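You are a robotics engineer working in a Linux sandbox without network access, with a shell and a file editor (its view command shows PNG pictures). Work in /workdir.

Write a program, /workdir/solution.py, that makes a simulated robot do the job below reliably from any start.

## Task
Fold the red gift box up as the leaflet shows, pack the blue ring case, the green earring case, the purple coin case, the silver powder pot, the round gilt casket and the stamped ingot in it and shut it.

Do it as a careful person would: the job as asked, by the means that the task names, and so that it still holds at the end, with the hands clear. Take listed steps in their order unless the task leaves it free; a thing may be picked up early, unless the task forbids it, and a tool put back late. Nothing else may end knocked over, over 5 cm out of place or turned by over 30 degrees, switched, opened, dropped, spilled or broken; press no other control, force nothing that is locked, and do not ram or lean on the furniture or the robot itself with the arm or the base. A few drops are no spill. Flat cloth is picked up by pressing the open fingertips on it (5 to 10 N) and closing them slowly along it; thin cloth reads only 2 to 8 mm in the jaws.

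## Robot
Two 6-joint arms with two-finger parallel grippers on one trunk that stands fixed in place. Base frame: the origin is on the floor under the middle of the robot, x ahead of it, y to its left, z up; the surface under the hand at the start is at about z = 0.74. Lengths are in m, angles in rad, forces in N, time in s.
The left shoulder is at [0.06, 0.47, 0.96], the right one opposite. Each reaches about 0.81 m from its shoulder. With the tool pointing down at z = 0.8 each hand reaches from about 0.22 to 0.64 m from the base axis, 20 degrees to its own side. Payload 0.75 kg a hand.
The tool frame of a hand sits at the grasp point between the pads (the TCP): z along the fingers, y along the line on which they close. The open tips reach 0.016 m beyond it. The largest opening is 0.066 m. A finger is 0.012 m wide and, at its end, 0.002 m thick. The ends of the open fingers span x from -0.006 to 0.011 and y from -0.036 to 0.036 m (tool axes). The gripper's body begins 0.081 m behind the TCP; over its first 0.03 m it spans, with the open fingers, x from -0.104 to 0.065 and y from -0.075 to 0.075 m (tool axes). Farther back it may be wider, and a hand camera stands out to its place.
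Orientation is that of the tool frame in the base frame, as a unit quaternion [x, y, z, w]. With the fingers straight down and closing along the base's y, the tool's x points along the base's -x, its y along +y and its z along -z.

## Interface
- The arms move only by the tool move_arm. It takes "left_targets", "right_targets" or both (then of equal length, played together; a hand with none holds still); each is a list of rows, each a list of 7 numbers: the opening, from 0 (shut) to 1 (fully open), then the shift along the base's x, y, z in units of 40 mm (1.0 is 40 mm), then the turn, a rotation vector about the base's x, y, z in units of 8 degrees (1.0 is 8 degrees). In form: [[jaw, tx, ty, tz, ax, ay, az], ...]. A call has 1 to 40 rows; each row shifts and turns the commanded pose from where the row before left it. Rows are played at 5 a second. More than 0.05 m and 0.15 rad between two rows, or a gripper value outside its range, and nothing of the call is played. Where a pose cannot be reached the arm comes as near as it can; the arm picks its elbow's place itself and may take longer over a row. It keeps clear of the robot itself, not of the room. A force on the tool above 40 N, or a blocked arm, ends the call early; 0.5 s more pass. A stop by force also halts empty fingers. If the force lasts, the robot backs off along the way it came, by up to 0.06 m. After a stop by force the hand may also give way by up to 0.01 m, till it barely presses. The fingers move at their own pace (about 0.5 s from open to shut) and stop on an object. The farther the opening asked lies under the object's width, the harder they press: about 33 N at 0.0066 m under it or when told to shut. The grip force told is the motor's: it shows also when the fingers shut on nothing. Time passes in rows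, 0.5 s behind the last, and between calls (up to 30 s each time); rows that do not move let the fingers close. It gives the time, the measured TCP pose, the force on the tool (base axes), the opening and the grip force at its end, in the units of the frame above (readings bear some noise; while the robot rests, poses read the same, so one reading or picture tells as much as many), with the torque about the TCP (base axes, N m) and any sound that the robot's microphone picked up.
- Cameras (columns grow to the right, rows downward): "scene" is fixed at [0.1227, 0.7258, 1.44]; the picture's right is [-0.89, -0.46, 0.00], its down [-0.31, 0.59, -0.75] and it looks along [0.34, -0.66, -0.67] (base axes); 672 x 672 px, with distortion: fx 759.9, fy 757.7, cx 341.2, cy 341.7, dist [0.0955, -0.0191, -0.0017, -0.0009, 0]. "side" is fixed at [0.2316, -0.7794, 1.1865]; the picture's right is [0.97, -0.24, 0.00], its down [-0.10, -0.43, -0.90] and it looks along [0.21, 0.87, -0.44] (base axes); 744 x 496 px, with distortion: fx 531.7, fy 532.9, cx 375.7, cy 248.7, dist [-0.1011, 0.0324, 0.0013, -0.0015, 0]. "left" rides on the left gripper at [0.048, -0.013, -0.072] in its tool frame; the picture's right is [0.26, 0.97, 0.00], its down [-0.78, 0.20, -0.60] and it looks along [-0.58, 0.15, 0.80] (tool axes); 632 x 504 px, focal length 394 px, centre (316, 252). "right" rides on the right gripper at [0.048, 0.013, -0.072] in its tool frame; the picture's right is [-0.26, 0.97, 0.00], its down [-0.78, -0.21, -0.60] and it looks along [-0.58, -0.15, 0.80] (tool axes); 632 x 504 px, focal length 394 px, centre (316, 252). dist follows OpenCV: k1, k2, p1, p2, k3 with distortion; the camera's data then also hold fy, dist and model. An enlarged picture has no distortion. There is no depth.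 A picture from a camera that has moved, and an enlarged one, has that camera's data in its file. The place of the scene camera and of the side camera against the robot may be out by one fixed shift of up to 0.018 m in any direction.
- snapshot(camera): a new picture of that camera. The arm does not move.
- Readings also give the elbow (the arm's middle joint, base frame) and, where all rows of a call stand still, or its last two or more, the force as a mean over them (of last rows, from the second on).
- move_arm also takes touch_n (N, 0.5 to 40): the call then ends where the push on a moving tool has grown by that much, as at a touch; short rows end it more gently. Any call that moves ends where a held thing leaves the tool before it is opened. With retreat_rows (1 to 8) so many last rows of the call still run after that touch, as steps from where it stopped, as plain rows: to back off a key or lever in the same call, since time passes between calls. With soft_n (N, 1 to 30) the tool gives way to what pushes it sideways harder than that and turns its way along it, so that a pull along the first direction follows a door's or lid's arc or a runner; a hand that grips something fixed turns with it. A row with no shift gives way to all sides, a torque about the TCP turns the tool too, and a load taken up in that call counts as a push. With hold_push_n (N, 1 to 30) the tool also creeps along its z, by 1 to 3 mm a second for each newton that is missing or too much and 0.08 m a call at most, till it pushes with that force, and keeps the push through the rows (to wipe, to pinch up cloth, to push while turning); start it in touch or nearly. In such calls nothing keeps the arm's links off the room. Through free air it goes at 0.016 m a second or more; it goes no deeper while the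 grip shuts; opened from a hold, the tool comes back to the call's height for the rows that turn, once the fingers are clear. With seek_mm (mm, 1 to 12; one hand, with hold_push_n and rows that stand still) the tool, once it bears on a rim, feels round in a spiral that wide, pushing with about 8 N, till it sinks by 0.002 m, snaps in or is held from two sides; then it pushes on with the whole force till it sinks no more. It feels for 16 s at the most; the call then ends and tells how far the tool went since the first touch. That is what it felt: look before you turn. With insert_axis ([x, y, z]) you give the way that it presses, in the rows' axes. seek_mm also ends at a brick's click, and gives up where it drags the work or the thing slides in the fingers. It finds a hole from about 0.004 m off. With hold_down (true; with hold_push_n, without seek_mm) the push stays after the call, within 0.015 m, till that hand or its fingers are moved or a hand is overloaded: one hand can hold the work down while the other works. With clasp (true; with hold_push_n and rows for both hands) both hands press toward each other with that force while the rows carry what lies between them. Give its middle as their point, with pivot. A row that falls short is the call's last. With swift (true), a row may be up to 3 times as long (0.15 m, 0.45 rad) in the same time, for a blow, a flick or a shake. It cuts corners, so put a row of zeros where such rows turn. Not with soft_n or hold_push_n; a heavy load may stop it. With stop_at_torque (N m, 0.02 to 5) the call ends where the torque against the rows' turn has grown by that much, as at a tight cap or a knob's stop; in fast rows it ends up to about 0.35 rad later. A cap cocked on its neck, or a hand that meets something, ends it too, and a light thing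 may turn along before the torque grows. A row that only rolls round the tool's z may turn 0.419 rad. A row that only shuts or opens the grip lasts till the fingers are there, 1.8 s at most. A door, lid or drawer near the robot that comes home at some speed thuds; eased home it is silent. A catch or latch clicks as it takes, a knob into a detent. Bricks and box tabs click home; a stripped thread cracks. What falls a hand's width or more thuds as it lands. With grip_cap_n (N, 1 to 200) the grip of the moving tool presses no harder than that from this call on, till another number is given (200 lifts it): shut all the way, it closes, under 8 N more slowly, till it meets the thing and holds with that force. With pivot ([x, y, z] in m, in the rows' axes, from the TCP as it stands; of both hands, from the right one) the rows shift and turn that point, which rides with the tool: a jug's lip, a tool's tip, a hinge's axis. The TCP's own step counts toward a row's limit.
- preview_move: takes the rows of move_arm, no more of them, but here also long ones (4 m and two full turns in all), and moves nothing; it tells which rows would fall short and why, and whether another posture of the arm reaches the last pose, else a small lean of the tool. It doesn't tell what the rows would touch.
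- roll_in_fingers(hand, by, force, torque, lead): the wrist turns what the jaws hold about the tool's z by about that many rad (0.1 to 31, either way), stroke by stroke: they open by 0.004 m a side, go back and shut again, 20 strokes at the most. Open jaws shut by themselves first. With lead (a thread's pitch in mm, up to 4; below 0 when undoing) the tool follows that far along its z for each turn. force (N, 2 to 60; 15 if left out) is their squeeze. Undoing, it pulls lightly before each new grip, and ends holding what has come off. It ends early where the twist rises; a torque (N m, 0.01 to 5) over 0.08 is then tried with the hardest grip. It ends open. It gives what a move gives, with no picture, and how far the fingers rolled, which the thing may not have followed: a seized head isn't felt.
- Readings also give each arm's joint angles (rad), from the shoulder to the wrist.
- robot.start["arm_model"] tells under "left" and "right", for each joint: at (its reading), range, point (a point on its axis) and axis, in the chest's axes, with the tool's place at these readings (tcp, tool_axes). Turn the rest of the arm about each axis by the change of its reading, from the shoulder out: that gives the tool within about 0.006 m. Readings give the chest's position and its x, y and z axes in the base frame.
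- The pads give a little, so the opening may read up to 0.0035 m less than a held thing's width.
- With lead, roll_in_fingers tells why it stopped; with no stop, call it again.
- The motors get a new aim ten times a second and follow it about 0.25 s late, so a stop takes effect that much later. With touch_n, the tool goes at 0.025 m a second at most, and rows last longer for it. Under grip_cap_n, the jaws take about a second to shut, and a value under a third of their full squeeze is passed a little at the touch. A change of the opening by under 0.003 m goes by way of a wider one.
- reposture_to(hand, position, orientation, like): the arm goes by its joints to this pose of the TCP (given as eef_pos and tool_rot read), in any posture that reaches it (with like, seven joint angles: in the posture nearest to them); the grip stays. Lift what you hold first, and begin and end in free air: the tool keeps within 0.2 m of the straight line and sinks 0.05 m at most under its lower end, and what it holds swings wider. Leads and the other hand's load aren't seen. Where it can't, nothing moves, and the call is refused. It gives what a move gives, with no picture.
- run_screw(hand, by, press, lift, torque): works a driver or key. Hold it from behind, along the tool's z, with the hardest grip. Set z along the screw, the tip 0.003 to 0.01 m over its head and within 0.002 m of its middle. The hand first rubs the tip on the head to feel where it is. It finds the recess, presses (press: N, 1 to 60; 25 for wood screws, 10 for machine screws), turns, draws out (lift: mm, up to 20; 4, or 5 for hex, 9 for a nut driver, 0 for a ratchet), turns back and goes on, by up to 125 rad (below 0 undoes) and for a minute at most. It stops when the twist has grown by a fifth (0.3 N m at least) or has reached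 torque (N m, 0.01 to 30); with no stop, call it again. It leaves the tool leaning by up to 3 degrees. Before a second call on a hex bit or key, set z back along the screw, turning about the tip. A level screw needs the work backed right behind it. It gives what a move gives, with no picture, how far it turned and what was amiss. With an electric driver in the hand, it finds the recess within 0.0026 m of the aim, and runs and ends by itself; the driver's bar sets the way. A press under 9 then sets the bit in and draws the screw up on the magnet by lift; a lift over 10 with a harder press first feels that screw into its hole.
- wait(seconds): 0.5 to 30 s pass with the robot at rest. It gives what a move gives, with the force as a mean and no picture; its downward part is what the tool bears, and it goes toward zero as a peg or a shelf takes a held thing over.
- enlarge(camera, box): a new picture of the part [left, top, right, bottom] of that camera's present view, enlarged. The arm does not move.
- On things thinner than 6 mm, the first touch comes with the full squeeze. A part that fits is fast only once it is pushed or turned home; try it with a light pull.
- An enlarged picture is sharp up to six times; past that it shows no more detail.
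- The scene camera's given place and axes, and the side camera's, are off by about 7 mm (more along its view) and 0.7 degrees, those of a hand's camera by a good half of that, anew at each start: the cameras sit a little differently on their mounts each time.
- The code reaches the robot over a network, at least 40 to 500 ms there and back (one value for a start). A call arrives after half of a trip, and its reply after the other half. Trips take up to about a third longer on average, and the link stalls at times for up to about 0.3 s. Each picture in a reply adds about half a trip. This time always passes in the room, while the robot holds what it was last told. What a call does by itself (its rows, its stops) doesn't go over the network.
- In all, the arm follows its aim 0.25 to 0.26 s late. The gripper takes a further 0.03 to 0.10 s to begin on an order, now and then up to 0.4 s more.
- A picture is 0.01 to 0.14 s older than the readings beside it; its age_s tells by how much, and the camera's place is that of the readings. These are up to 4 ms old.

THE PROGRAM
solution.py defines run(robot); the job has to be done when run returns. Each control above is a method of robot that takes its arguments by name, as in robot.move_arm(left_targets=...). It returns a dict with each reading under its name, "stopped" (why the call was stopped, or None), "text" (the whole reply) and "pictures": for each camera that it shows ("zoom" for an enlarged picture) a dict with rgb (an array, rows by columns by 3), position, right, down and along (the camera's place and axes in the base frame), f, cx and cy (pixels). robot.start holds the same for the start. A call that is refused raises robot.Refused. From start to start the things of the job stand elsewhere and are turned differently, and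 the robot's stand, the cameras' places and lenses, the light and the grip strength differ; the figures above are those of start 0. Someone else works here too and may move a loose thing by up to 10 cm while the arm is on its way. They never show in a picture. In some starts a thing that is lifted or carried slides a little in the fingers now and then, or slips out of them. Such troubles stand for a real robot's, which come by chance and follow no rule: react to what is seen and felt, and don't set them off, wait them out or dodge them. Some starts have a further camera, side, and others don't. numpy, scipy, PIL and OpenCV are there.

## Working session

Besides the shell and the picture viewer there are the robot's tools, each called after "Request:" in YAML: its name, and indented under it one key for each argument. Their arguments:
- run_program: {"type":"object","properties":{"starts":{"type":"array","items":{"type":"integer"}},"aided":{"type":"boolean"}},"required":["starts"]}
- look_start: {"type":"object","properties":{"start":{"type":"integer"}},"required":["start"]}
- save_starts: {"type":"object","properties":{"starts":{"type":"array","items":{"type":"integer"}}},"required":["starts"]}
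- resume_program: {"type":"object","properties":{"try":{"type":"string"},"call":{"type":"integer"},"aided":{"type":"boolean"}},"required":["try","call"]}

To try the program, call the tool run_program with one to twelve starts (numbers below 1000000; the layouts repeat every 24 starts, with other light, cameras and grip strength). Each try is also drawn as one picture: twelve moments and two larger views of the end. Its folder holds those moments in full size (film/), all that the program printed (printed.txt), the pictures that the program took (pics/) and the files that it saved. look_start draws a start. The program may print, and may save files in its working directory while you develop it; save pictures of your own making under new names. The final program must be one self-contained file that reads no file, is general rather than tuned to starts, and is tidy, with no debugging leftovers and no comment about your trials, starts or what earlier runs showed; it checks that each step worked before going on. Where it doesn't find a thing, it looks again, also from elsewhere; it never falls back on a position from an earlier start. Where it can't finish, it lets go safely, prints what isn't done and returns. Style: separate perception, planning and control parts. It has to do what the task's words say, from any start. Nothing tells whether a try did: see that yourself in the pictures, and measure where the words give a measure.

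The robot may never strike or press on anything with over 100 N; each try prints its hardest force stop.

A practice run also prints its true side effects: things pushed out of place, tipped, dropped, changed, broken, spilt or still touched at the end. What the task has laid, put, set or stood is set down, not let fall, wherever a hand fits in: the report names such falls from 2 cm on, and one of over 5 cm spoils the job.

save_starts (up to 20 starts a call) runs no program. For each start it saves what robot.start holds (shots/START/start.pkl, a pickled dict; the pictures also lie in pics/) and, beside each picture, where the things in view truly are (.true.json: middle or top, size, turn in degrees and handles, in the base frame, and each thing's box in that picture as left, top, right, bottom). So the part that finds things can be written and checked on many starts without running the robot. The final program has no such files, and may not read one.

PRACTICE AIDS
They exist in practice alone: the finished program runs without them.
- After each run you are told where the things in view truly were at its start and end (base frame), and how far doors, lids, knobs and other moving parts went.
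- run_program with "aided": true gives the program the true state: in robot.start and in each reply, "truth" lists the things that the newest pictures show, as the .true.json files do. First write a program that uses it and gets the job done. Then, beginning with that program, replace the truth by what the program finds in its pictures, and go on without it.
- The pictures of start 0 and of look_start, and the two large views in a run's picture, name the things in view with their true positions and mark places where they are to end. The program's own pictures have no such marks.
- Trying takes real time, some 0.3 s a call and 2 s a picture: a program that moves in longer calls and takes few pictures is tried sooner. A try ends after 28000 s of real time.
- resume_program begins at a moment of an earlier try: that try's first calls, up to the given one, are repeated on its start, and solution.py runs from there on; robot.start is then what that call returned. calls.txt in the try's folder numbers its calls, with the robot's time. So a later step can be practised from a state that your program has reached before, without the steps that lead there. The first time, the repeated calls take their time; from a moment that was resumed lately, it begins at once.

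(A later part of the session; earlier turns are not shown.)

```bash
cd /workdir && cat src/kin.py src/geo.py src/card.py
```

```text
import numpy as np
from scipy.spatial.transform import Rotation as Rot
UPPER,FORE,HAND,KINK=0.3059,0.3001,0.1999,0.1948
Q_LOW=np.array([-3.054,-1.815,0.035,-3.054,-1.832,-3.054]); Q_HIGH=np.array([3.054,1.221,3.106,3.054,2.199,3.054])
def rot_y(a): c,s=np.cos(a),np.sin(a); return np.array([[c,0,s],[0,1,0],[-s,0,c]])
def rot_z(a): c,s=np.cos(a),np.sin(a); return np.array([[c,-s,0],[s,c,0],[0,0,1]])
def chain(h,q):
    s=1 if h=='left' else -1
    sh=np.array([0.06,0.47*s,0.9598]); R1=rot_z(-s*q[0]); R2=R1@rot_y(q[1]+KINK); el=sh+R2[:,2]*UPPER
    R3=R1@rot_y(q[1]+q[2]); wr=el+R3[:,2]*FORE; R4=R3@rot_z(-s*q[3]); R5=R4@rot_y(q[4]); R=R5@rot_z(-s*q[5])
    return wr+R[:,2]*HAND,R,np.array([sh,sh,el,wr,wr,wr]),np.array([[0,0,-s],R1[:,1],R1[:,1],-s*R3[:,2],R4[:,1],-s*R[:,2]])
def fk(h,q): return chain(h,q)[:2]
def ik(h,p,R):
    s=1 if h=='left' else -1
    w=p-R[:,2]*HAND-[0.06,0.47*s,0.9598]; d=np.linalg.norm(w)
    if d>UPPER+FORE-0.0005: return None
    q0=-s*np.arctan2(w[1],w[0]); a=np.arctan2(np.hypot(w[0],w[1]),w[2])
    b=np.arccos((UPPER**2+d*d-FORE**2)/(2*UPPER*d)); c=np.arccos((FORE**2+d*d-UPPER**2)/(2*FORE*d))
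    q1=a-b-KINK; q2=a+c-q1
    M=(rot_z(-s*q0)@rot_y(q1+q2)).T@R
    return np.array([q0,q1,q2,-s*np.arctan2(M[1,2],M[0,2]),np.arccos(np.clip(M[2,2],-1,1)),-s*np.arctan2(M[2,1],-M[2,0])])
def jac(h,q):
    p,R,P,A=chain(h,q); return np.vstack([np.cross(A,p-P).T,A.T])
def shoulder(h): return np.array([0.06,0.47 if h=='left' else -0.47,0.9598])
DEAD=np.array([2.5,11.7,8,3.5,3.5,3.5])*1e-3
def sag(name,q):
    p,R,P,A=chain(name,q); pts=[(P[1]+P[2])/2,(P[2]+P[3])/2,P[3]+R[:,2]*0.09]; G=np.zeros(6)
    for pt,last,m in zip(pts,(1,2,5),(0.8,0.75,0.75)): G[:last+1]-=np.cross(A,pt-P)[:last+1,2]*9.81*m
    return G*[0,0.0027,0.0026,0.02,0.012,0]
STIFF=np.array([80,265,290,66,150,14.])
def unit(v): v=np.asarray(v,float); return v/np.linalg.norm(v)
def frame(z,y):
    z=unit(z); y=np.asarray(y,float); y=unit(y-z*(y@z)); return np.stack([np.cross(y,z),y,z],1)
def aim(az,pitch,roll=0):
    az,pitch,roll=np.radians([az,pitch,roll])
    z=np.array([np.cos(az)*np.cos(pitch),np.sin(az)*np.cos(pitch),-np.sin(pitch)])
    return frame(z,[-np.sin(az),np.cos(az),0])@rot_z(roll)
def rotvec(R): return Rot.from_matrix(R).as_rotvec()
def turn(v): return Rot.from_rotvec(v).as_matrix()
import cv2
TABLE=0.74
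THICK=3.0
def _rect(x0,x1,y0,y1): return [(x0,y0),(x1,y0),(x1,y1),(x0,y1)]
def _mirror(poly,s): return [(s*x,y) for x,y in poly][::s]
def _panels():
    P={'base':(None,(0,0),(1,0),[_rect(-96.6,96.6,-61,69),_rect(-96.6,96.6,-69,-65),_rect(-96.6,-71.5,-65,-61),_rect(-35,35,-65,-61),_rect(71.5,96.6,-65,-61)]),
       'front':('base',(0,-69),(-1,0),[_rect(-98.1,98.1,-117.5,-69)]),
       'top':('front',(0,-116),(-1,0),[_rect(-93,93,-123,-116)]),
       'inner':('top',(0,-123),(-1,0),[[(-91,-169),(91,-169),(93,-123),(-93,-123)],_rect(37,70,-172,-169),_rect(-70,-37,-172,-169)]),
       'back':('base',(0,69),(1,0),[_rect(-96.5,96.5,69,117.1)]),
       'lid':('back',(0,116),(1,0),[_rect(-92.8,92.8,116,245)]),
       'flap':('lid',(0,244),(1,0),[[(-87,244),(87,244),(75,282.5),(-75,282.5)]])}
    for s,n in((1,'+'),(-1,'-')):
        P['side'+n]=('base',(s*96.6,0),(0,-s),[_mirror(_rect(96.6,143,-67.2,67.2),s)])
        P['fear'+n]=('side'+n,(0,-66),(-1,0),[_mirror([(99.6,-126),(131,-126),(141,-106),(141,-66),(99.6,-66)],s)])
        P['bear'+n]=('side'+n,(0,66),(1,0),[_mirror([(99.6,66),(141,66),(141,101),(131,120),(99.6,120)],s)])
        P['wing'+n]=('lid',(s*92,0),(0,-s),[_mirror([(92,122.6),(100,124),(110,131.3),(119.6,144.3),(130.5,165.3),(130.5,222.3),(92,237.6)],s)])
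    return P
PANELS=_panels()
def panel_poses(angles):
    """Rotation and shift (m) of every panel in the box frame, for hinge angles in degrees."""
    out={}
    for name,(parent,at,axis,_) in PANELS.items():
        if parent is None: out[name]=(np.eye(3),np.zeros(3)); continue
        R=turn(np.radians(angles.get(name,0.0))*np.array([*axis,0.0])); c=np.array([*at,THICK/2])/1000
        Rp,tp=out[parent]; out[name]=(Rp@R,tp+Rp@(c-R@c))
    return out
def _slabs():
    slabs=[]; marks=[]
    for k,(name,(_,_,_,polys)) in enumerate(PANELS.items()):
        for poly in polys:
            a=np.array(poly,float)/1000; b=np.roll(a,-1,0); t=(b-a)/np.linalg.norm(b-a,axis=1)[:,None]
            n=np.c_[t[:,1],-t[:,0],np.zeros(len(a))]
            slabs.append((k,np.vstack([[0,0,1],[0,0,-1],n]),np.r_[THICK/1000,0,np.sum(n[:,:2]*a,1)]))
            for p,q,tt,nn in zip(a,b,t,n):
                m=max(1,int(np.linalg.norm(q-p)/0.004))
                for u in(np.arange(m)+0.5)/m:
                    for z in(0,THICK/1000): marks.append([k,*(p+(q-p)*u),z,*tt,0,*nn])
    return slabs,np.array(marks)
SLABS,MARKS=_slabs()
NAMES=list(PANELS)
def cast(poses,eye,rays):
    """For rays in the box frame: range, panel index (-1 for none) and whether a printed face is hit."""
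    best=np.full(len(rays),np.inf); who=np.full(len(rays),-1); face=np.zeros(len(rays),bool)
    for k,n,d in SLABS:
        R,t=poses[NAMES[k]]; N=n@R.T; gap=d+N@t-N@eye; den=rays@N.T
        den[np.abs(den)<1e-12]=1e-12
        hit=gap/den; ins=np.where(den<0,hit,-np.inf); enter=ins.max(1); leave=np.where(den>0,hit,np.inf).min(1)
        ok=(enter<leave)&(enter>0)&(enter<best)
        best[ok]=enter[ok]; who[ok]=k; face[ok]=ins[ok].argmax(1)<2
    return best,who,face
class View:
    """One picture with its lens and its camera's pose (columns of R: right, down, along)."""
    def __init__(s,pic):
        s.rgb=np.asarray(pic['rgb']); s.f=np.array([pic['f'],pic.get('fy') or pic['f']],float); s.c=np.array([pic['cx'],pic['cy']])-0.5
        s.p=np.array(pic['position'],float); s.R=Rot.from_matrix(np.stack([pic['right'],pic['down'],pic['along']],1)).as_matrix()
        if pic.get('dist') is not None:
            K=np.array([[s.f[0],0,s.c[0]],[0,s.f[1],s.c[1]],[0,0,1]]); s.rgb=cv2.undistort(s.rgb,K,np.asarray(pic['dist'],float))
        im=cv2.GaussianBlur(s.rgb.astype(np.float32),(0,0),0.6); r,g,b=im[...,0],im[...,1],im[...,2]
        s.redness=r-1.25*np.maximum(g,b); s.red=(s.redness>0.14*r)&(r>35)&(g<1.45*b+12)
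        s.dark=(im.max(2)<105)&(r<1.35*g+4)
        s.blind=cv2.dilate(cv2.morphologyEx(s.dark.astype(np.uint8),cv2.MORPH_OPEN,np.ones((9,9),np.uint8)),np.ones((9,9),np.uint8))>0
    def pixels(s,P,pose=None):
        R,p=pose or(s.R,s.p); d=(np.asarray(P)-p)@R
        return d[...,:2]/np.maximum(d[...,2:],1e-3)*s.f+s.c
    def rays(s,uv,pose=None):
        R,p=pose or(s.R,s.p); d=np.concatenate([(uv-s.c)/s.f,np.ones(uv.shape[:-1]+(1,))],-1)@R.T
        return d/np.linalg.norm(d,axis=-1,keepdims=True)
    def sample(s,im,uv):
        uv=uv.astype(np.float32); return cv2.remap(im.astype(np.float32),uv[...,0],uv[...,1],cv2.INTER_LINEAR,borderMode=cv2.BORDER_REPLICATE)
    def inside(s,uv,m=3):
        h,w=s.red.shape; return(uv[...,0]>m)&(uv[...,1]>m)&(uv[...,0]<w-1-m)&(uv[...,1]<h-1-m)
def place_marks(poses,idx,what=slice(1,4)):
    R=np.array([poses[n][0] for n in NAMES]); t=np.array([poses[n][1] for n in NAMES]); k=MARKS[idx,0].astype(int)
    P=np.einsum('nij,nj->ni',R[k],MARKS[idx,what])
    return P+t[k] if what.start==1 else P
def outline(view,pose,poses,panels=None):
    """The marks that show as a border of red in this view, with their pixels and outward normals."""
    idx=np.flatnonzero(np.isin(MARKS[:,0],range(len(NAMES)) if panels is None else panels)); P=place_marks(poses,idx); uv=view.pixels(P,pose)
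    keep=view.inside(uv)&((P-pose[1])@pose[0][:,2]>0.02); idx,P,uv=idx[keep],P[keep],uv[keep]
    t=view.pixels(P+1e-4*place_marks(poses,idx,slice(4,7)),pose)-uv; n=np.c_[t[:,1],-t[:,0]]/(np.linalg.norm(t,axis=1)[:,None]+1e-12)
    keep=(idx//2*0.618)%1<np.linalg.norm(t,axis=1)*40/6; idx,P,uv,n=idx[keep],P[keep],uv[keep],n[keep]
    r,who,face=(v.reshape(4,-1) for v in cast(poses,pose[1],view.rays((uv+np.array([-1.7,-0.4,0.4,1.7])[:,None,None]*n).reshape(-1,2),pose)))
    gap=r[1:3]-np.linalg.norm(P-pose[1],axis=1); seen=np.any((who[1:3]==MARKS[idx,0])&(np.abs(gap)<0.003),0)&np.all(gap>-0.012,0)
    slot=(MARKS[idx,0]==0)&(MARKS[idx,2]<0)&(np.abs(MARKS[idx,1])<0.09); sense=np.array([1,1,-1,-1])@face; keep=seen&~slot&(np.abs(sense)==2)
    return idx[keep],uv[keep],(n*sense[:,None]/2)[keep]
def find_edges(view,uv,n,reach,blind=True):
    """Offset along n to the nearest strong fall of redness, and whether one was found."""
    steps=np.arange(-reach-2,reach+2.01,0.5); line=uv[:,None]+steps[None,:,None]*n[:,None]
    red=view.sample(view.redness,line); fall=red[:,:-4]-red[:,4:]; at=steps[2:-2]
    mask=view.sample(view.red,line); ok=(mask[:,:-4]>0.5)&~(blind&(view.sample(view.blind,line)[:,2:-2]>0))&view.inside(line[:,2:-2])
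    fall=np.where(ok,fall/np.maximum(red[:,:-4],25),0)
    raw=red[:,:-4]-red[:,4:]; peak=ok&(raw>=np.roll(raw,1,1))&(raw>np.roll(raw,-1,1))&(fall>0.4)&(raw>10); peak[:,[0,-1]]=False
    j=np.where(peak,np.abs(at),1e3).argmin(1).clip(1,len(at)-2); i=np.arange(len(uv)); a,b,c=raw[i,j-1],raw[i,j],raw[i,j+1]
    return at[j]+0.25*np.clip((a-c)/np.minimum(a-2*b+c,-1e-6),-1,1),peak.any(1)
def robust_fit(match,mean,root,u=None,reaches=(14,9,6,4,3,2)):
    """Fits z = mean + root @ u (u standard normal) to picture edges. match(z, reach) gives the misfit function and the count sought."""
    u=np.zeros(len(mean)) if u is None else u; one=np.eye(len(mean))
    for reach in reaches:
        z=mean+root@u; misfit,sought=match(z,reach); r=misfit(z)
        J=np.stack([(misfit(z+root[:,i]*1e-3)-r)*1e3 for i in range(len(z))],1); du=np.zeros(len(z))
        for _ in range(6):
            e=r+J@du; w=1/(1+(e/(0.3*reach))**2)**2/4
            H=J.T@(J*w[:,None])+one; du=du-np.linalg.solve(H,J.T@(w*e)+du+u)
        u=u+du
    return mean+root@u,root@np.linalg.inv(H)@root.T,int(np.sum(np.abs(r+J@du)<1.2)),int(sought)
def match_card(view,cam,angles,reach):
    idx,uv,n=outline(view,cam,panel_poses(angles))
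    if len(idx)==0: return(lambda cam,angles:np.zeros(0)),0
    off,ok=find_edges(view,uv,n,reach); sought=np.sum(view.sample(view.blind,uv[None])==0)
    idx,uv,n=idx[ok],(uv+off[:,None]*n)[ok],n[ok]
    return(lambda cam,angles:np.sum((view.pixels(place_marks(panel_poses(angles),idx),cam)-uv)*n,1)),sought
FINGER=np.array([[8.07,1.78,16],[8.07,0,16],[-1.79,0,16],[13.32,13.15,-10],[-10.98,2.46,-10]])/1000
def finger_marks(opening):
    u=np.linspace(0.12,0.88,10)[:,None]; P=[]; T=[]; inner=[]
    for s in(-1,1):
        V=FINGER*[1,s,1]+[0,s*opening/2,0]
        for i,j in((0,3),(1,2),(2,4)):
            P.append(V[i]+(V[j]-V[i])*u); T.append(unit(V[j]-V[i])+0*u); inner.append(np.array([0.003,s*(opening/2+0.002),0.004])+0*u)
    return np.vstack(P),np.vstack(T),np.vstack(inner)
def match_fingers(view,cam,opening,reach):
    P,T,inner=finger_marks(opening); uv=view.pixels(P,cam); t=view.pixels(P+1e-4*T,cam)-uv
    n=np.c_[t[:,1],-t[:,0]]/np.linalg.norm(t,axis=1)[:,None]; n*=np.sign(np.sum((view.pixels(inner,cam)-uv)*n,1))[:,None]
    off,ok=find_edges(view,uv,n,reach,blind=False); uv=uv+off[:,None]*n; ok&=view.sample(view.blind,(uv+7*n)[None])[0]>0
    return(lambda cam:np.sum((view.pixels(P[ok],cam)-uv[ok])*n[ok],1)),len(P)
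def finger_shift(view,cam,opening):
    """The shift of the camera across its view that best puts the fingers on the dark parts of the picture."""
    P,T,inner=finger_marks(opening); uv=view.pixels(P,cam); t=view.pixels(P+1e-4*T,cam)-uv
    n=np.c_[t[:,1],-t[:,0]]/np.linalg.norm(t,axis=1)[:,None]; n*=np.sign(np.sum((view.pixels(inner,cam)-uv)*n,1))[:,None]
    dark=cv2.GaussianBlur(view.dark.astype(np.float32),(0,0),3); steps=np.arange(-0.012,0.0121,0.0015)
    shifts=np.stack(np.meshgrid(steps,steps,steps[::2]),-1).reshape(-1,3)@cam[0].T; uv=view.pixels(P[None]-shifts[:,None],cam)
    return shifts[np.argmax((view.sample(dark,uv+4*n)-view.sample(dark,uv-4*n)).sum(1))]
def coarse_turn(view,pose,poses,span=7.0):
    """The small turn of the camera (own axes) that lays the model's red best over the picture's."""
    step=4; seen=np.where(view.blind,0,np.where(view.red,1.0,-1.0))[::step,::step].astype(np.float32)
    h,w=seen.shape; m=24; K=np.array([[view.f[0]/step,0,view.c[0]/step],[0,view.f[1]/step,view.c[1]/step],[0,0,1]])
    uv=np.stack(np.meshgrid(np.arange(-m,w+m),np.arange(-m,h+m)),-1)*float(step)
    model=cv2.GaussianBlur(cast(poses,pose[1],view.rays(uv.reshape(-1,2),pose))[2].reshape(uv.shape[:2]).astype(np.float32),(0,0),1.0)
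    Km=K+[[0,0,m],[0,0,m],[0,0,0]]; Ki=np.linalg.inv(K)
    def score(v): return float(np.sum(seen*cv2.warpPerspective(model,Km@turn(np.radians(v))@Ki,(w,h),flags=cv2.INTER_LINEAR|cv2.WARP_INVERSE_MAP)))-0.3*float(v@v)
    best=np.zeros(3)
    for d in(span/2,span/4,span/8,span/16):
        for _ in range(2): best=max((best+d*(np.array(k)-1) for k in np.ndindex(3,3,3)),key=score)
    return np.radians(best)

def carried_by(hinge):
    """The panels that turn with this hinge."""
    names=[hinge]
    for name,(parent,*_) in PANELS.items():
        if parent in names: names.append(name)
    return names
def search_card(view,cam,angles,hinge,shift,yaw):
    """The likeliest few (camera pose, hinge angle) pairs on a grid of box shifts, turns and hinge angles."""
    R,p=cam; scale=view.f[0]*max(0.3,-R[2,2])/max(p[2],0.1); step=max(0.003,shift/6)
    seen=cv2.GaussianBlur(np.where(view.blind,0,np.where(view.red,1.0,-1.0)).astype(np.float32),(0,0),0.5*step*scale); seen=np.pad(seen[1:-1,1:-1],1)
    known=cv2.erode(np.pad(~view.blind[1:-1,1:-1],1).astype(np.float32),np.ones((7,7)))
    centre=(p-R[:,2]*p[2]/min(R[2,2],-0.3))*[1,1,0]; d=np.arange(-shift,shift+1e-6,step); grid=np.stack(np.meshgrid(d,d,np.arange(-3,4)*yaw/3),-1).reshape(-1,3)
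    turns=Rot.from_rotvec(grid[:,2:]*[0,0,1]).as_matrix(); Rs=turns@R; ps=turns@(p-centre)+centre+grid*[1,1,0]
    def score(angles,panels):
        poses=panel_poses(angles); idx,_,n=outline(view,cam,poses,panels); idx,n=idx[::2],n[::2]
        if len(idx)==0: return np.zeros(len(grid))
        c=(place_marks(poses,idx)[None]-ps[:,None])@Rs; uv=c[...,:2]/np.maximum(c[...,2:],1e-3)*view.f+view.c; n=n*0.6*step*scale
        return np.sum(view.sample(known,uv)*((view.sample(seen,uv-n)-view.sample(seen,uv+n))/2-0.2),1)
    own=[NAMES.index(n) for n in carried_by(hinge)] if hinge else []
    fixed=score(angles,[k for k in range(len(NAMES)) if k not in own])-2*np.sum((grid/[shift,shift,yaw])**2,1); found=[]
    for angle in np.arange(0,126,7) if hinge else [None]:
        total=fixed+(score({**angles,hinge:angle},own) if hinge else 0); k=total.argmax(); found.append((total[k],(Rs[k],ps[k]),angle))
    best=[]
    for _,pose,angle in sorted(found,key=lambda f:-f[0]):
        if len(best)<3 and all(abs(angle-b[1])>10 for b in best): best.append((pose,angle))
    return best
def support(view,cam,angles,panels=None):
    """How many marks of these panels lie on an edge of the picture, and how many should."""
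    idx,uv,n=outline(view,cam,panel_poses(angles),panels)
    if len(idx)==0: return 0,0
    off,ok=find_edges(view,uv,n,3); free=view.sample(view.blind,uv[None])[0]==0
    return int(np.sum(ok&(np.abs(off)<1.5))),int(np.sum(free|ok))
```

```bash
cd /workdir && cat src/est.py src/ctl.py src/job.py
```

```text
HINGES=NAMES[1:]
TIP=np.array([0.0031,0,0.016])
def table_map(views,res=0.004,x=(0.1,0.8),y=(-0.5,0.55)):
    """Evidence of red on the table's plane: above 0 red, under 0 something else."""
    X,Y=np.meshgrid(np.arange(*x,res),np.arange(*y,res),indexing='ij'); P=np.stack([X,Y,np.full_like(X,TABLE+THICK/1000)],-1); total=np.zeros(X.shape,np.float32)
    for v in views:
        uv=v.pixels(P); total+=v.inside(uv)*v.sample(np.where(v.blind,0,np.where(v.red,1,-1)),uv)
    return np.clip(total,-1,1),np.array([x[0],y[0]])
def find_blank(views,res=0.004):
    """Place and turn of the flat blank, and the share of its area that was seen red."""
    seen,origin=table_map(views,res); m=80; seen=np.pad(seen,m); best=(-np.inf,)
    for yaw in np.radians(np.arange(-180,180,3)):
        mask=np.zeros((2*m+1,2*m+1),np.float32)
        for _,_,_,polys in PANELS.values():
            for poly in polys: cv2.fillConvexPoly(mask,np.round(((np.array(poly)/1000@rot_z(yaw)[:2,:2].T)/res+m)[:,::-1]*8).astype(np.int32),1.0,shift=3)
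        score=cv2.matchTemplate(seen,mask,cv2.TM_CCORR); i=np.unravel_index(score.argmax(),score.shape)
        if score[i]>best[0]: best=(score[i],np.r_[origin+np.array(i)*res,yaw],score[i]/mask.sum())
    return best[1],best[2]
class Estimate:
    """Kalman filter over both arms' calibration, the box's place and its hinge angles."""
    ARM={'left':slice(0,15),'right':slice(15,30)}; BOX=slice(30,33); FOLD=slice(33,None)
    def __init__(s):
        arm=[.015,.01,.01,.05,.03,.04]+[.008]*3+[.004]*3+[.004]*3
        s.x=np.zeros(33+len(HINGES)); s.P=np.diag(np.r_[arm,arm,.015,.015,.05,[0.05]*len(HINGES)]**2); s.last={}; s.fingers=set(); s.loose=np.zeros(2); s.views={h:0 for h in s.ARM}
    def tool(s,h,q,x=None):
        c=(s.x if x is None else x)[s.ARM[h]]; p,R=fk(h,q+c[:6]); return p+c[12:],R
    def tips(s,h,q):
        p,R=s.tool(h,q); return p+R@TIP,R
    def joints(s,h,p,R):
        c=s.x[s.ARM[h]]; q=ik(h,p-R@TIP-c[12:],R); return None if q is None else q-c[:6]
    def mount(s,h,x=None):
        c=(s.x if x is None else x)[s.ARM[h]]; k=1 if h=='left' else -1
        R=Rot.from_matrix([[0.2562*k,-0.7758,-0.5766],[0.9666,0.2056*k,0.1527*k],[0,-0.5965,0.8026]]).as_matrix()
        return R@turn(c[6:9]),np.array([0.048,-0.013*k,-0.072])+c[9:12]
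    def camera(s,h,q,x=None):
        p,R=s.tool(h,q,x); Rm,pm=s.mount(h,x); return R@Rm,p+R@pm
    def box(s,x=None):
        b=(s.x if x is None else x)[s.BOX]; return rot_z(b[2]),np.array([b[0],b[1],TABLE])
    def angles(s): return dict(zip(HINGES,s.x[s.FOLD]))
    def _reset(s,i,value,sd):
        s.x[i]=value; s.P[i,:]=0; s.P[:,i]=0; s.P[i,i]=sd**2
    def expect(s,hinge,angle,sd): s._reset(33+HINGES.index(hinge),angle,sd)
    def disturb(s,shift,yaw,to=None):
        if to is not None: s.x[s.BOX]=to
        s.P[s.BOX,s.BOX]+=np.diag([shift,shift,np.radians(yaw)])**2; s.loose=np.hypot(s.loose,[shift,np.radians(yaw)])
    def _slope(s,f,x):
        z=f(x); return z,np.stack([(f(x+d)-z)*1e6 for d in np.eye(len(x))*1e-6],1)
    def _absorb(s,f,noise,fit,least):
        z0,H=s._slope(f,s.x); S=H@s.P@H.T+np.diag(noise)**2; z,C,hits,sought=fit(z0,np.linalg.cholesky(S))
        far=float((z-z0)@np.linalg.solve(S,z-z0)); s.info=(hits,sought,round(far,1))
        if not least(hits,sought): return False
        gain=np.linalg.inv(C)-np.linalg.inv(S); pull=np.linalg.solve(C,z-z0); x=s.x
        for _ in range(3):
            zi,H=s._slope(f,x); S=H@s.P@H.T+np.diag(noise)**2; K=s.P@H.T@np.linalg.inv(S); C=np.linalg.inv(gain+np.linalg.inv(S)); zi=zi+H@(s.x-x)
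            x=s.x+K@C@(pull-gain@(zi-z0))
        s.x=x; s.P=s.P-K@(S-C)@K.T; s.P=(s.P+s.P.T)/2
        return True
    def see_fingers(s,h,view,opening):
        R0,p0=s.mount(h); cam=lambda z:(R0@turn(z[:3]),z[3:])
        def f(x): R,p=s.mount(h,x); return np.r_[rotvec(R0.T@R),p]
        def match(z,reach):
            misfit,sought=match_fingers(view,cam(z),opening,reach); return(lambda z:misfit(cam(z))),sought
        def fit(z0,root):
            if h in s.fingers: return robust_fit(match,z0,root,reaches=(6,3,2))
            return robust_fit(match,z0,root,np.linalg.solve(root,np.r_[0,0,0,finger_shift(view,(R0,p0),opening)]),(9,6,4,3,2))
        if s._absorb(f,[0.001]*3+[0.0002]*3,fit,lambda hits,sought:hits>=30): s.fingers.add(h)
    def see_box(s,h,q,view,watch=None):
        i=s.ARM[h].start+12; way=min(1.0,np.linalg.norm(q-s.last.get(h,q))); s.last[h]=q; s.P[i:i+3,i:i+3]+=np.eye(3)*way*0.0007**2
        def relative(x):
            R,p=s.camera(h,q,x); RB,pB=s.box(x); return RB.T@R,RB.T@(p-pB)
        R0,p0=relative(s.x); split=lambda z:((R0@turn(z[:3]),z[3:6]),dict(zip(HINGES,z[6:])))
        def f(x): R,p=relative(x); return np.r_[rotvec(R0.T@R),p,x[s.FOLD]]
        def match(z,reach):
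            misfit,sought=match_card(view,*split(z),reach); return(lambda z:misfit(*split(z))),sought
        def fit(z0,root):
            S=root@root.T; refine=lambda z,reaches:robust_fit(match,z0,root,np.linalg.solve(root,z-z0),reaches); tries=[]
            if s.views[h]<3:
                tries.append(robust_fit(match,z0,root))
                tries.append(refine(z0+np.r_[coarse_turn(view,(R0,p0),panel_poses(s.angles())),np.zeros(len(z0)-3)],(24,16,12,9,6,4,3,2)))
            elif watch or s.loose[0]>0.002:
                for(R,p),angle in search_card(view,(R0,p0),s.angles(),watch,max(0.006,3*s.loose[0]),max(0.03,3*s.loose[1])):
                    z=np.r_[rotvec(R0.T@R),p,z0[6:]]
                    if watch: z[6+HINGES.index(watch)]=angle
                    tries.append(refine(z,(10,6,3,2)))
            else: tries.append(robust_fit(match,z0,root))
            z,C,hits,sought=max(tries,key=lambda t:t[2]-0.5*t[3]); s.shown=split(z); s.own=None
            if watch:
                s.own=support(view,*split(z),[NAMES.index(n) for n in carried_by(watch)])
                if s.own[0]<max(8,0.6*s.own[1]): hits=0
            return z,C,hits,sought
        if not s._absorb(f,[0.003]*3+[0.0006]*3+[0.03]*len(HINGES),fit,lambda hits,sought:hits>=20 and hits>0.55*sought+6): return False
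        s.loose=np.zeros(2); s.views[h]+=1
        return True
import re
WIDE=0.066
class Failed(Exception): pass
class Hand:
    """Turns wanted fingertip poses into rows, allowing for sag, joint friction and the push asked for."""
    def __init__(s,name,est):
        s.name=name; s.est=est; s.side=1 if name=='left' else -1; s.sense=np.zeros(6); s.bias=np.zeros(6); s.gap=WIDE; s.load=np.zeros(6); s.slack=False; s.trusted=None; s.strain=np.zeros(6)
    def read(s,r):
        s.raw=(np.array(r[s.name+'_eef_pos']),Rot.from_quat(r[s.name+'_tool_rot']).as_matrix())
        q=ik(s.name,*s.raw); joints=np.delete(r[s.name+'_joint angles'],2); s.q=joints if q is None or np.abs(q-joints).max()>0.05 else q
        s.F=np.array(r[s.name+'_contact_force']); s.T=np.array(r[s.name+'_wrist_torque']); s.opening=r[s.name+'_opening']; s.grip=r[s.name+'_finger_force']
    def now(s): return s.est.tips(s.name,s.q)
    def aimed(s): return s.est.tips(s.name,s.goal)
    def solve(s,p,R):
        q=s.est.joints(s.name,np.asarray(p,float),R)
        return None if q is None or np.any(q<Q_LOW) or np.any(q>Q_HIGH) else q
    def need(s,p,R):
        q=s.solve(p,R)
        if q is None: raise Failed(f'the {s.name} hand cannot reach {np.round(p,3)}')
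        return q
    def line(s,p=None,R=None,speed=0.1,n=None,**kw):
        p0,R0=s.aimed(); R=R0 if R is None else R; p=p0 if p is None else np.asarray(p); rv=rotvec(R@R0.T)
        n=n or max(1,int(np.ceil(max(np.linalg.norm(p-p0)/(0.2*speed),np.linalg.norm(rv)/min(0.12,speed*1.2)))))
        return s.path([(p0+(p-p0)*k/n,turn(rv*k/n)@R0) for k in range(1,n+1)],**kw)
    def path(s,poses,**kw): return s.play([s.need(p,R) for p,R in poses],**kw)
    def swing(s,p,R,**kw):
        q=s.need(p,R); n=1
        while True:
            qs=[s.goal+(q-s.goal)*k/n for k in range(n+1)]; P=[fk(s.name,a) for a in qs]
            if all(np.linalg.norm(a[0]-b[0])<0.034 and np.linalg.norm(rotvec(a[1]@b[1].T))<0.115 for a,b in zip(P,P[1:])): return s.play(qs[1:],**kw)
            n+=1
    def play(s,qs,gap=None,push=None,at=None):
        """push: the force that the hand is to exert by the last row; at: where it acts."""
        gaps=np.broadcast_to(s.gap if gap is None else gap,len(qs)); s.gap=float(gaps[-1])
        w0=w1=s.load; steps=[]
        if push is not None:
            p,R=s.est.tips(s.name,qs[-1]); w1=np.r_[push,np.cross(p if at is None else at,push)]
            w=w0+(w1-w0)*(k+1)/len(qs); tcp=s.est.tool(s.name,q)[0]
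            s.sense=np.clip(s.sense+(q-s.goal)/0.0005,-1,1); s.goal=q
            told=q+DEAD*s.sense-sag(s.name,q)-s.bias+s.strain+jac(s.name,q).T@np.r_[w[:3],w[3:]-np.cross(tcp,w[:3])]/STIFF
            steps.append((float(gaps[k]),*fk(s.name,np.clip(told,np.maximum(Q_LOW+0.01,[-9,-9,KINK+0.1,-9,-9,-9]),Q_HIGH-0.006))))
        s.load=w1
        return steps
    def feel(s,before,most):
        """Works out from the lag how hard the work pushes back, so that the next rows allow for it."""
        offset=s.goal-s.q+DEAD*s.sense+s.strain; moved=s.q-before; ran=np.abs(moved)>0.002
        s.strain=np.where(ran,offset-DEAD*np.sign(moved),np.clip(s.strain,offset-DEAD,offset+DEAD)); s.sense=np.where(ran,np.sign(moved),(offset-s.strain)/DEAD)
        force=np.linalg.solve(jac(s.name,s.q)[:3,:3].T,(STIFF*s.strain)[:3]); s.strain[:3]*=min(1,most/np.linalg.norm(force)); s.strain[3:]=np.clip(s.strain[3:],-0.05,0.05)
        s.effort=force; s.goal=s.q
    def stay(s,n=1,**kw): return s.play([s.goal]*n,**kw)
class Arms:
    def __init__(s,robot,est):
        s.robot=robot; s.est=est; s.left=Hand('left',est); s.right=Hand('right',est); s.hands=(s.left,s.right); s.n=0; s.clicks=0; s.T={}; s.read(robot.start)
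        for h in s.hands: h.goal=h.q; h.cmd=h.raw
    def read(s,r):
        s.r=r; s.note(r)
        for h in s.hands: h.read(r)
    def repose(s,h,p,R):
        q=h.need(p,R); q0=h.q; h.cmd=fk(h.name,q)
        s.read(s.robot.reposture_to(hand=h.name,position=h.cmd[0].tolist(),orientation=Rot.from_matrix(h.cmd[1]).as_quat().tolist(),like=np.insert(q,2,0).tolist())); s.n+=1
        h.goal=q; h.sense=np.sign(q-q0); h.load=np.zeros(6); h.slack=False; s.report(h,'free')
        if h.trusted is not None: h.bias=h.trusted; h.trusted=None
    def rows(s,steps):
        """Rows for move_arm, and for each row the step that it leads to."""
        rows={h:[] for h in steps}; owner=[]; at={h:h.cmd for h in steps}
        for k in range(max(map(len,steps.values()))):
            to={h:v[min(k,len(v)-1)] for h,v in steps.items()}; by={h:(to[h][1]-at[h][0],rotvec(to[h][2]@at[h][1].T)) for h in steps}
            m=int(max(max(np.linalg.norm(dp)/0.049,np.linalg.norm(rv)/0.148) for dp,rv in by.values()))+1; owner+=[k]*m
            for h,(dp,rv) in by.items(): rows[h]+=[[float(np.clip(to[h][0]/WIDE,0,1)),*(dp/m/0.04).tolist(),*(rv/m/np.radians(8)).tolist()]]*m; at[h]=to[h][1:]
        return rows,owner
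    def move(s,steps,learn=False,tag='free',**kw):
        while steps:
            steps={**{h:h.stay(1) for h in s.hands if h.slack},**steps}
            for h in steps: h.slack=False
            rows,owner=s.rows(steps); n=len(owner) if len(owner)<=40 else owner.index(owner[40])
            s.read(s.robot.move_arm(**{h.name+'_targets':r[:n] for h,r in rows.items()},**kw)); s.n+=1
            for h in steps: s.report(h,tag)
            s.clicks+='click' in s.r['text'].lower()
            s.blocked=bool(s.r['stopped']) and 'held thing' not in s.r['stopped']
            if s.r['stopped']:
                for h in s.hands: h.cmd=h.raw; h.slack=h not in steps or len(steps[h])==1 and len(steps)>1; h.trusted=h.bias if h.trusted is None else h.trusted
                if s.blocked:
                    for h in steps:
                        if not h.slack: h.goal=h.q; h.load=np.zeros(6)
                    return False
                k=owner[int(re.search(r'row (\d+)',s.r['text']).group(1))-1]; steps={h:v[min(k,len(v)-1):] for h,v in steps.items()}; continue
            for h,v in steps.items(): h.cmd=v[min(owner[n-1],len(v)-1)][1:]
            if n==len(owner): break
            steps={h:v[min(owner[n],len(v)-1):] for h,v in steps.items()}
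        if learn:
            for h in steps: h.bias=h.bias+0.7*np.clip(h.q-h.goal,-0.03,0.03)
        return True
    def follow(s,h,poses,gaps,most=15,chunk=2,exact=False,tag='follow',**kw):
        """Leads the fingertips along the poses in short calls, making up for the lag under load."""
        gaps=np.broadcast_to(gaps,len(poses))
        for i in [*range(0,len(poses),chunk)]+[len(poses)-1]*3*exact:
            before=h.q
            if not s.move({h:h.path(poses[i:i+chunk],gap=gaps[i:i+chunk])},tag=tag if i+chunk>=len(poses) else 'free',**kw): h.strain=np.zeros(6); return False
            miss=np.linalg.norm(h.now()[0]-poses[-1][0]); h.feel(before,most)
            if i+chunk>=len(poses) and miss<0.0012: break
        print('      effort',(s.est.box()[0].T@h.effort).round(1))
        return True
    def snap(s,h):
        r=s.robot.snapshot(camera=h.name); s.n+=1; s.note(r); return View(r['pictures'][h.name])
    def look(s,h,view=None,watch=None):
        view=view or s.snap(h); s.dump(h,watch); s.est.see_fingers(h.name,view,h.opening); ok=s.est.see_box(h.name,h.q,view,watch); s.seen(h,view,ok); return ok
UP=np.array([0,0,1.0])
class Job:
    def __init__(s,robot):
        s.robot=robot; s.est=Estimate(); s.arms=Arms(robot,s.est); s.left,s.right=s.arms.hands; s.shots=[]
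    def at(s,x,y,z):
        R,p=s.est.box(); return p+R@np.array([x,y,z])/1000
    def way(s,x,y,z=0): return s.est.box()[0]@np.array([x,y,z],float)
    def middle_of(s,name):
        R,t=panel_poses(s.est.angles())[name]; return s.at(*(R@np.r_[np.mean(PANELS[name][3][0],0),0]+t*1000))
    def viewpoint(s,h,point,distance,R):
        Rm,pm=s.est.mount(h.name); return point-R@Rm[:,2]*distance-R@(pm-TIP),R
    def view_of(s,h,point,distance,R):
        for back in np.arange(0,0.2,0.02):
            pose=s.viewpoint(h,point+back*unit((shoulder(h.name)-point)*[1,1,0]),distance,R)
            if reaches(h,[pose]): return pose
        raise Failed('no view')
    def home(s,h): return np.array([0.33,0.36*h.side,0.95]),aim(-20*h.side,80)
    def survey(s):
        A,E=s.arms,s.est; pics=s.robot.start['pictures']
        E.x[E.BOX],share=find_blank([View(p) for p in pics.values()]); print('blank',E.x[E.BOX],share)
        for h in A.hands: A.repose(h,*s.home(h))
        for az,pitch,roll,far in((45,75,0,.27),(75,62,45,.24),(20,62,-60,.24),(45,88,60,.22)):
            rows={}
            for h in A.hands:
                k=-h.side; rows[h]=h.swing(*s.view_of(h,s.at(0,180 if k<0 else -70,0),far,aim(az*k,pitch,roll*k)))
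            A.move(rows,learn=True)
            for h in A.hands: s.shots.append((h.name,h.q,A.snap(h))); A.look(h,s.shots[-1][2])
```

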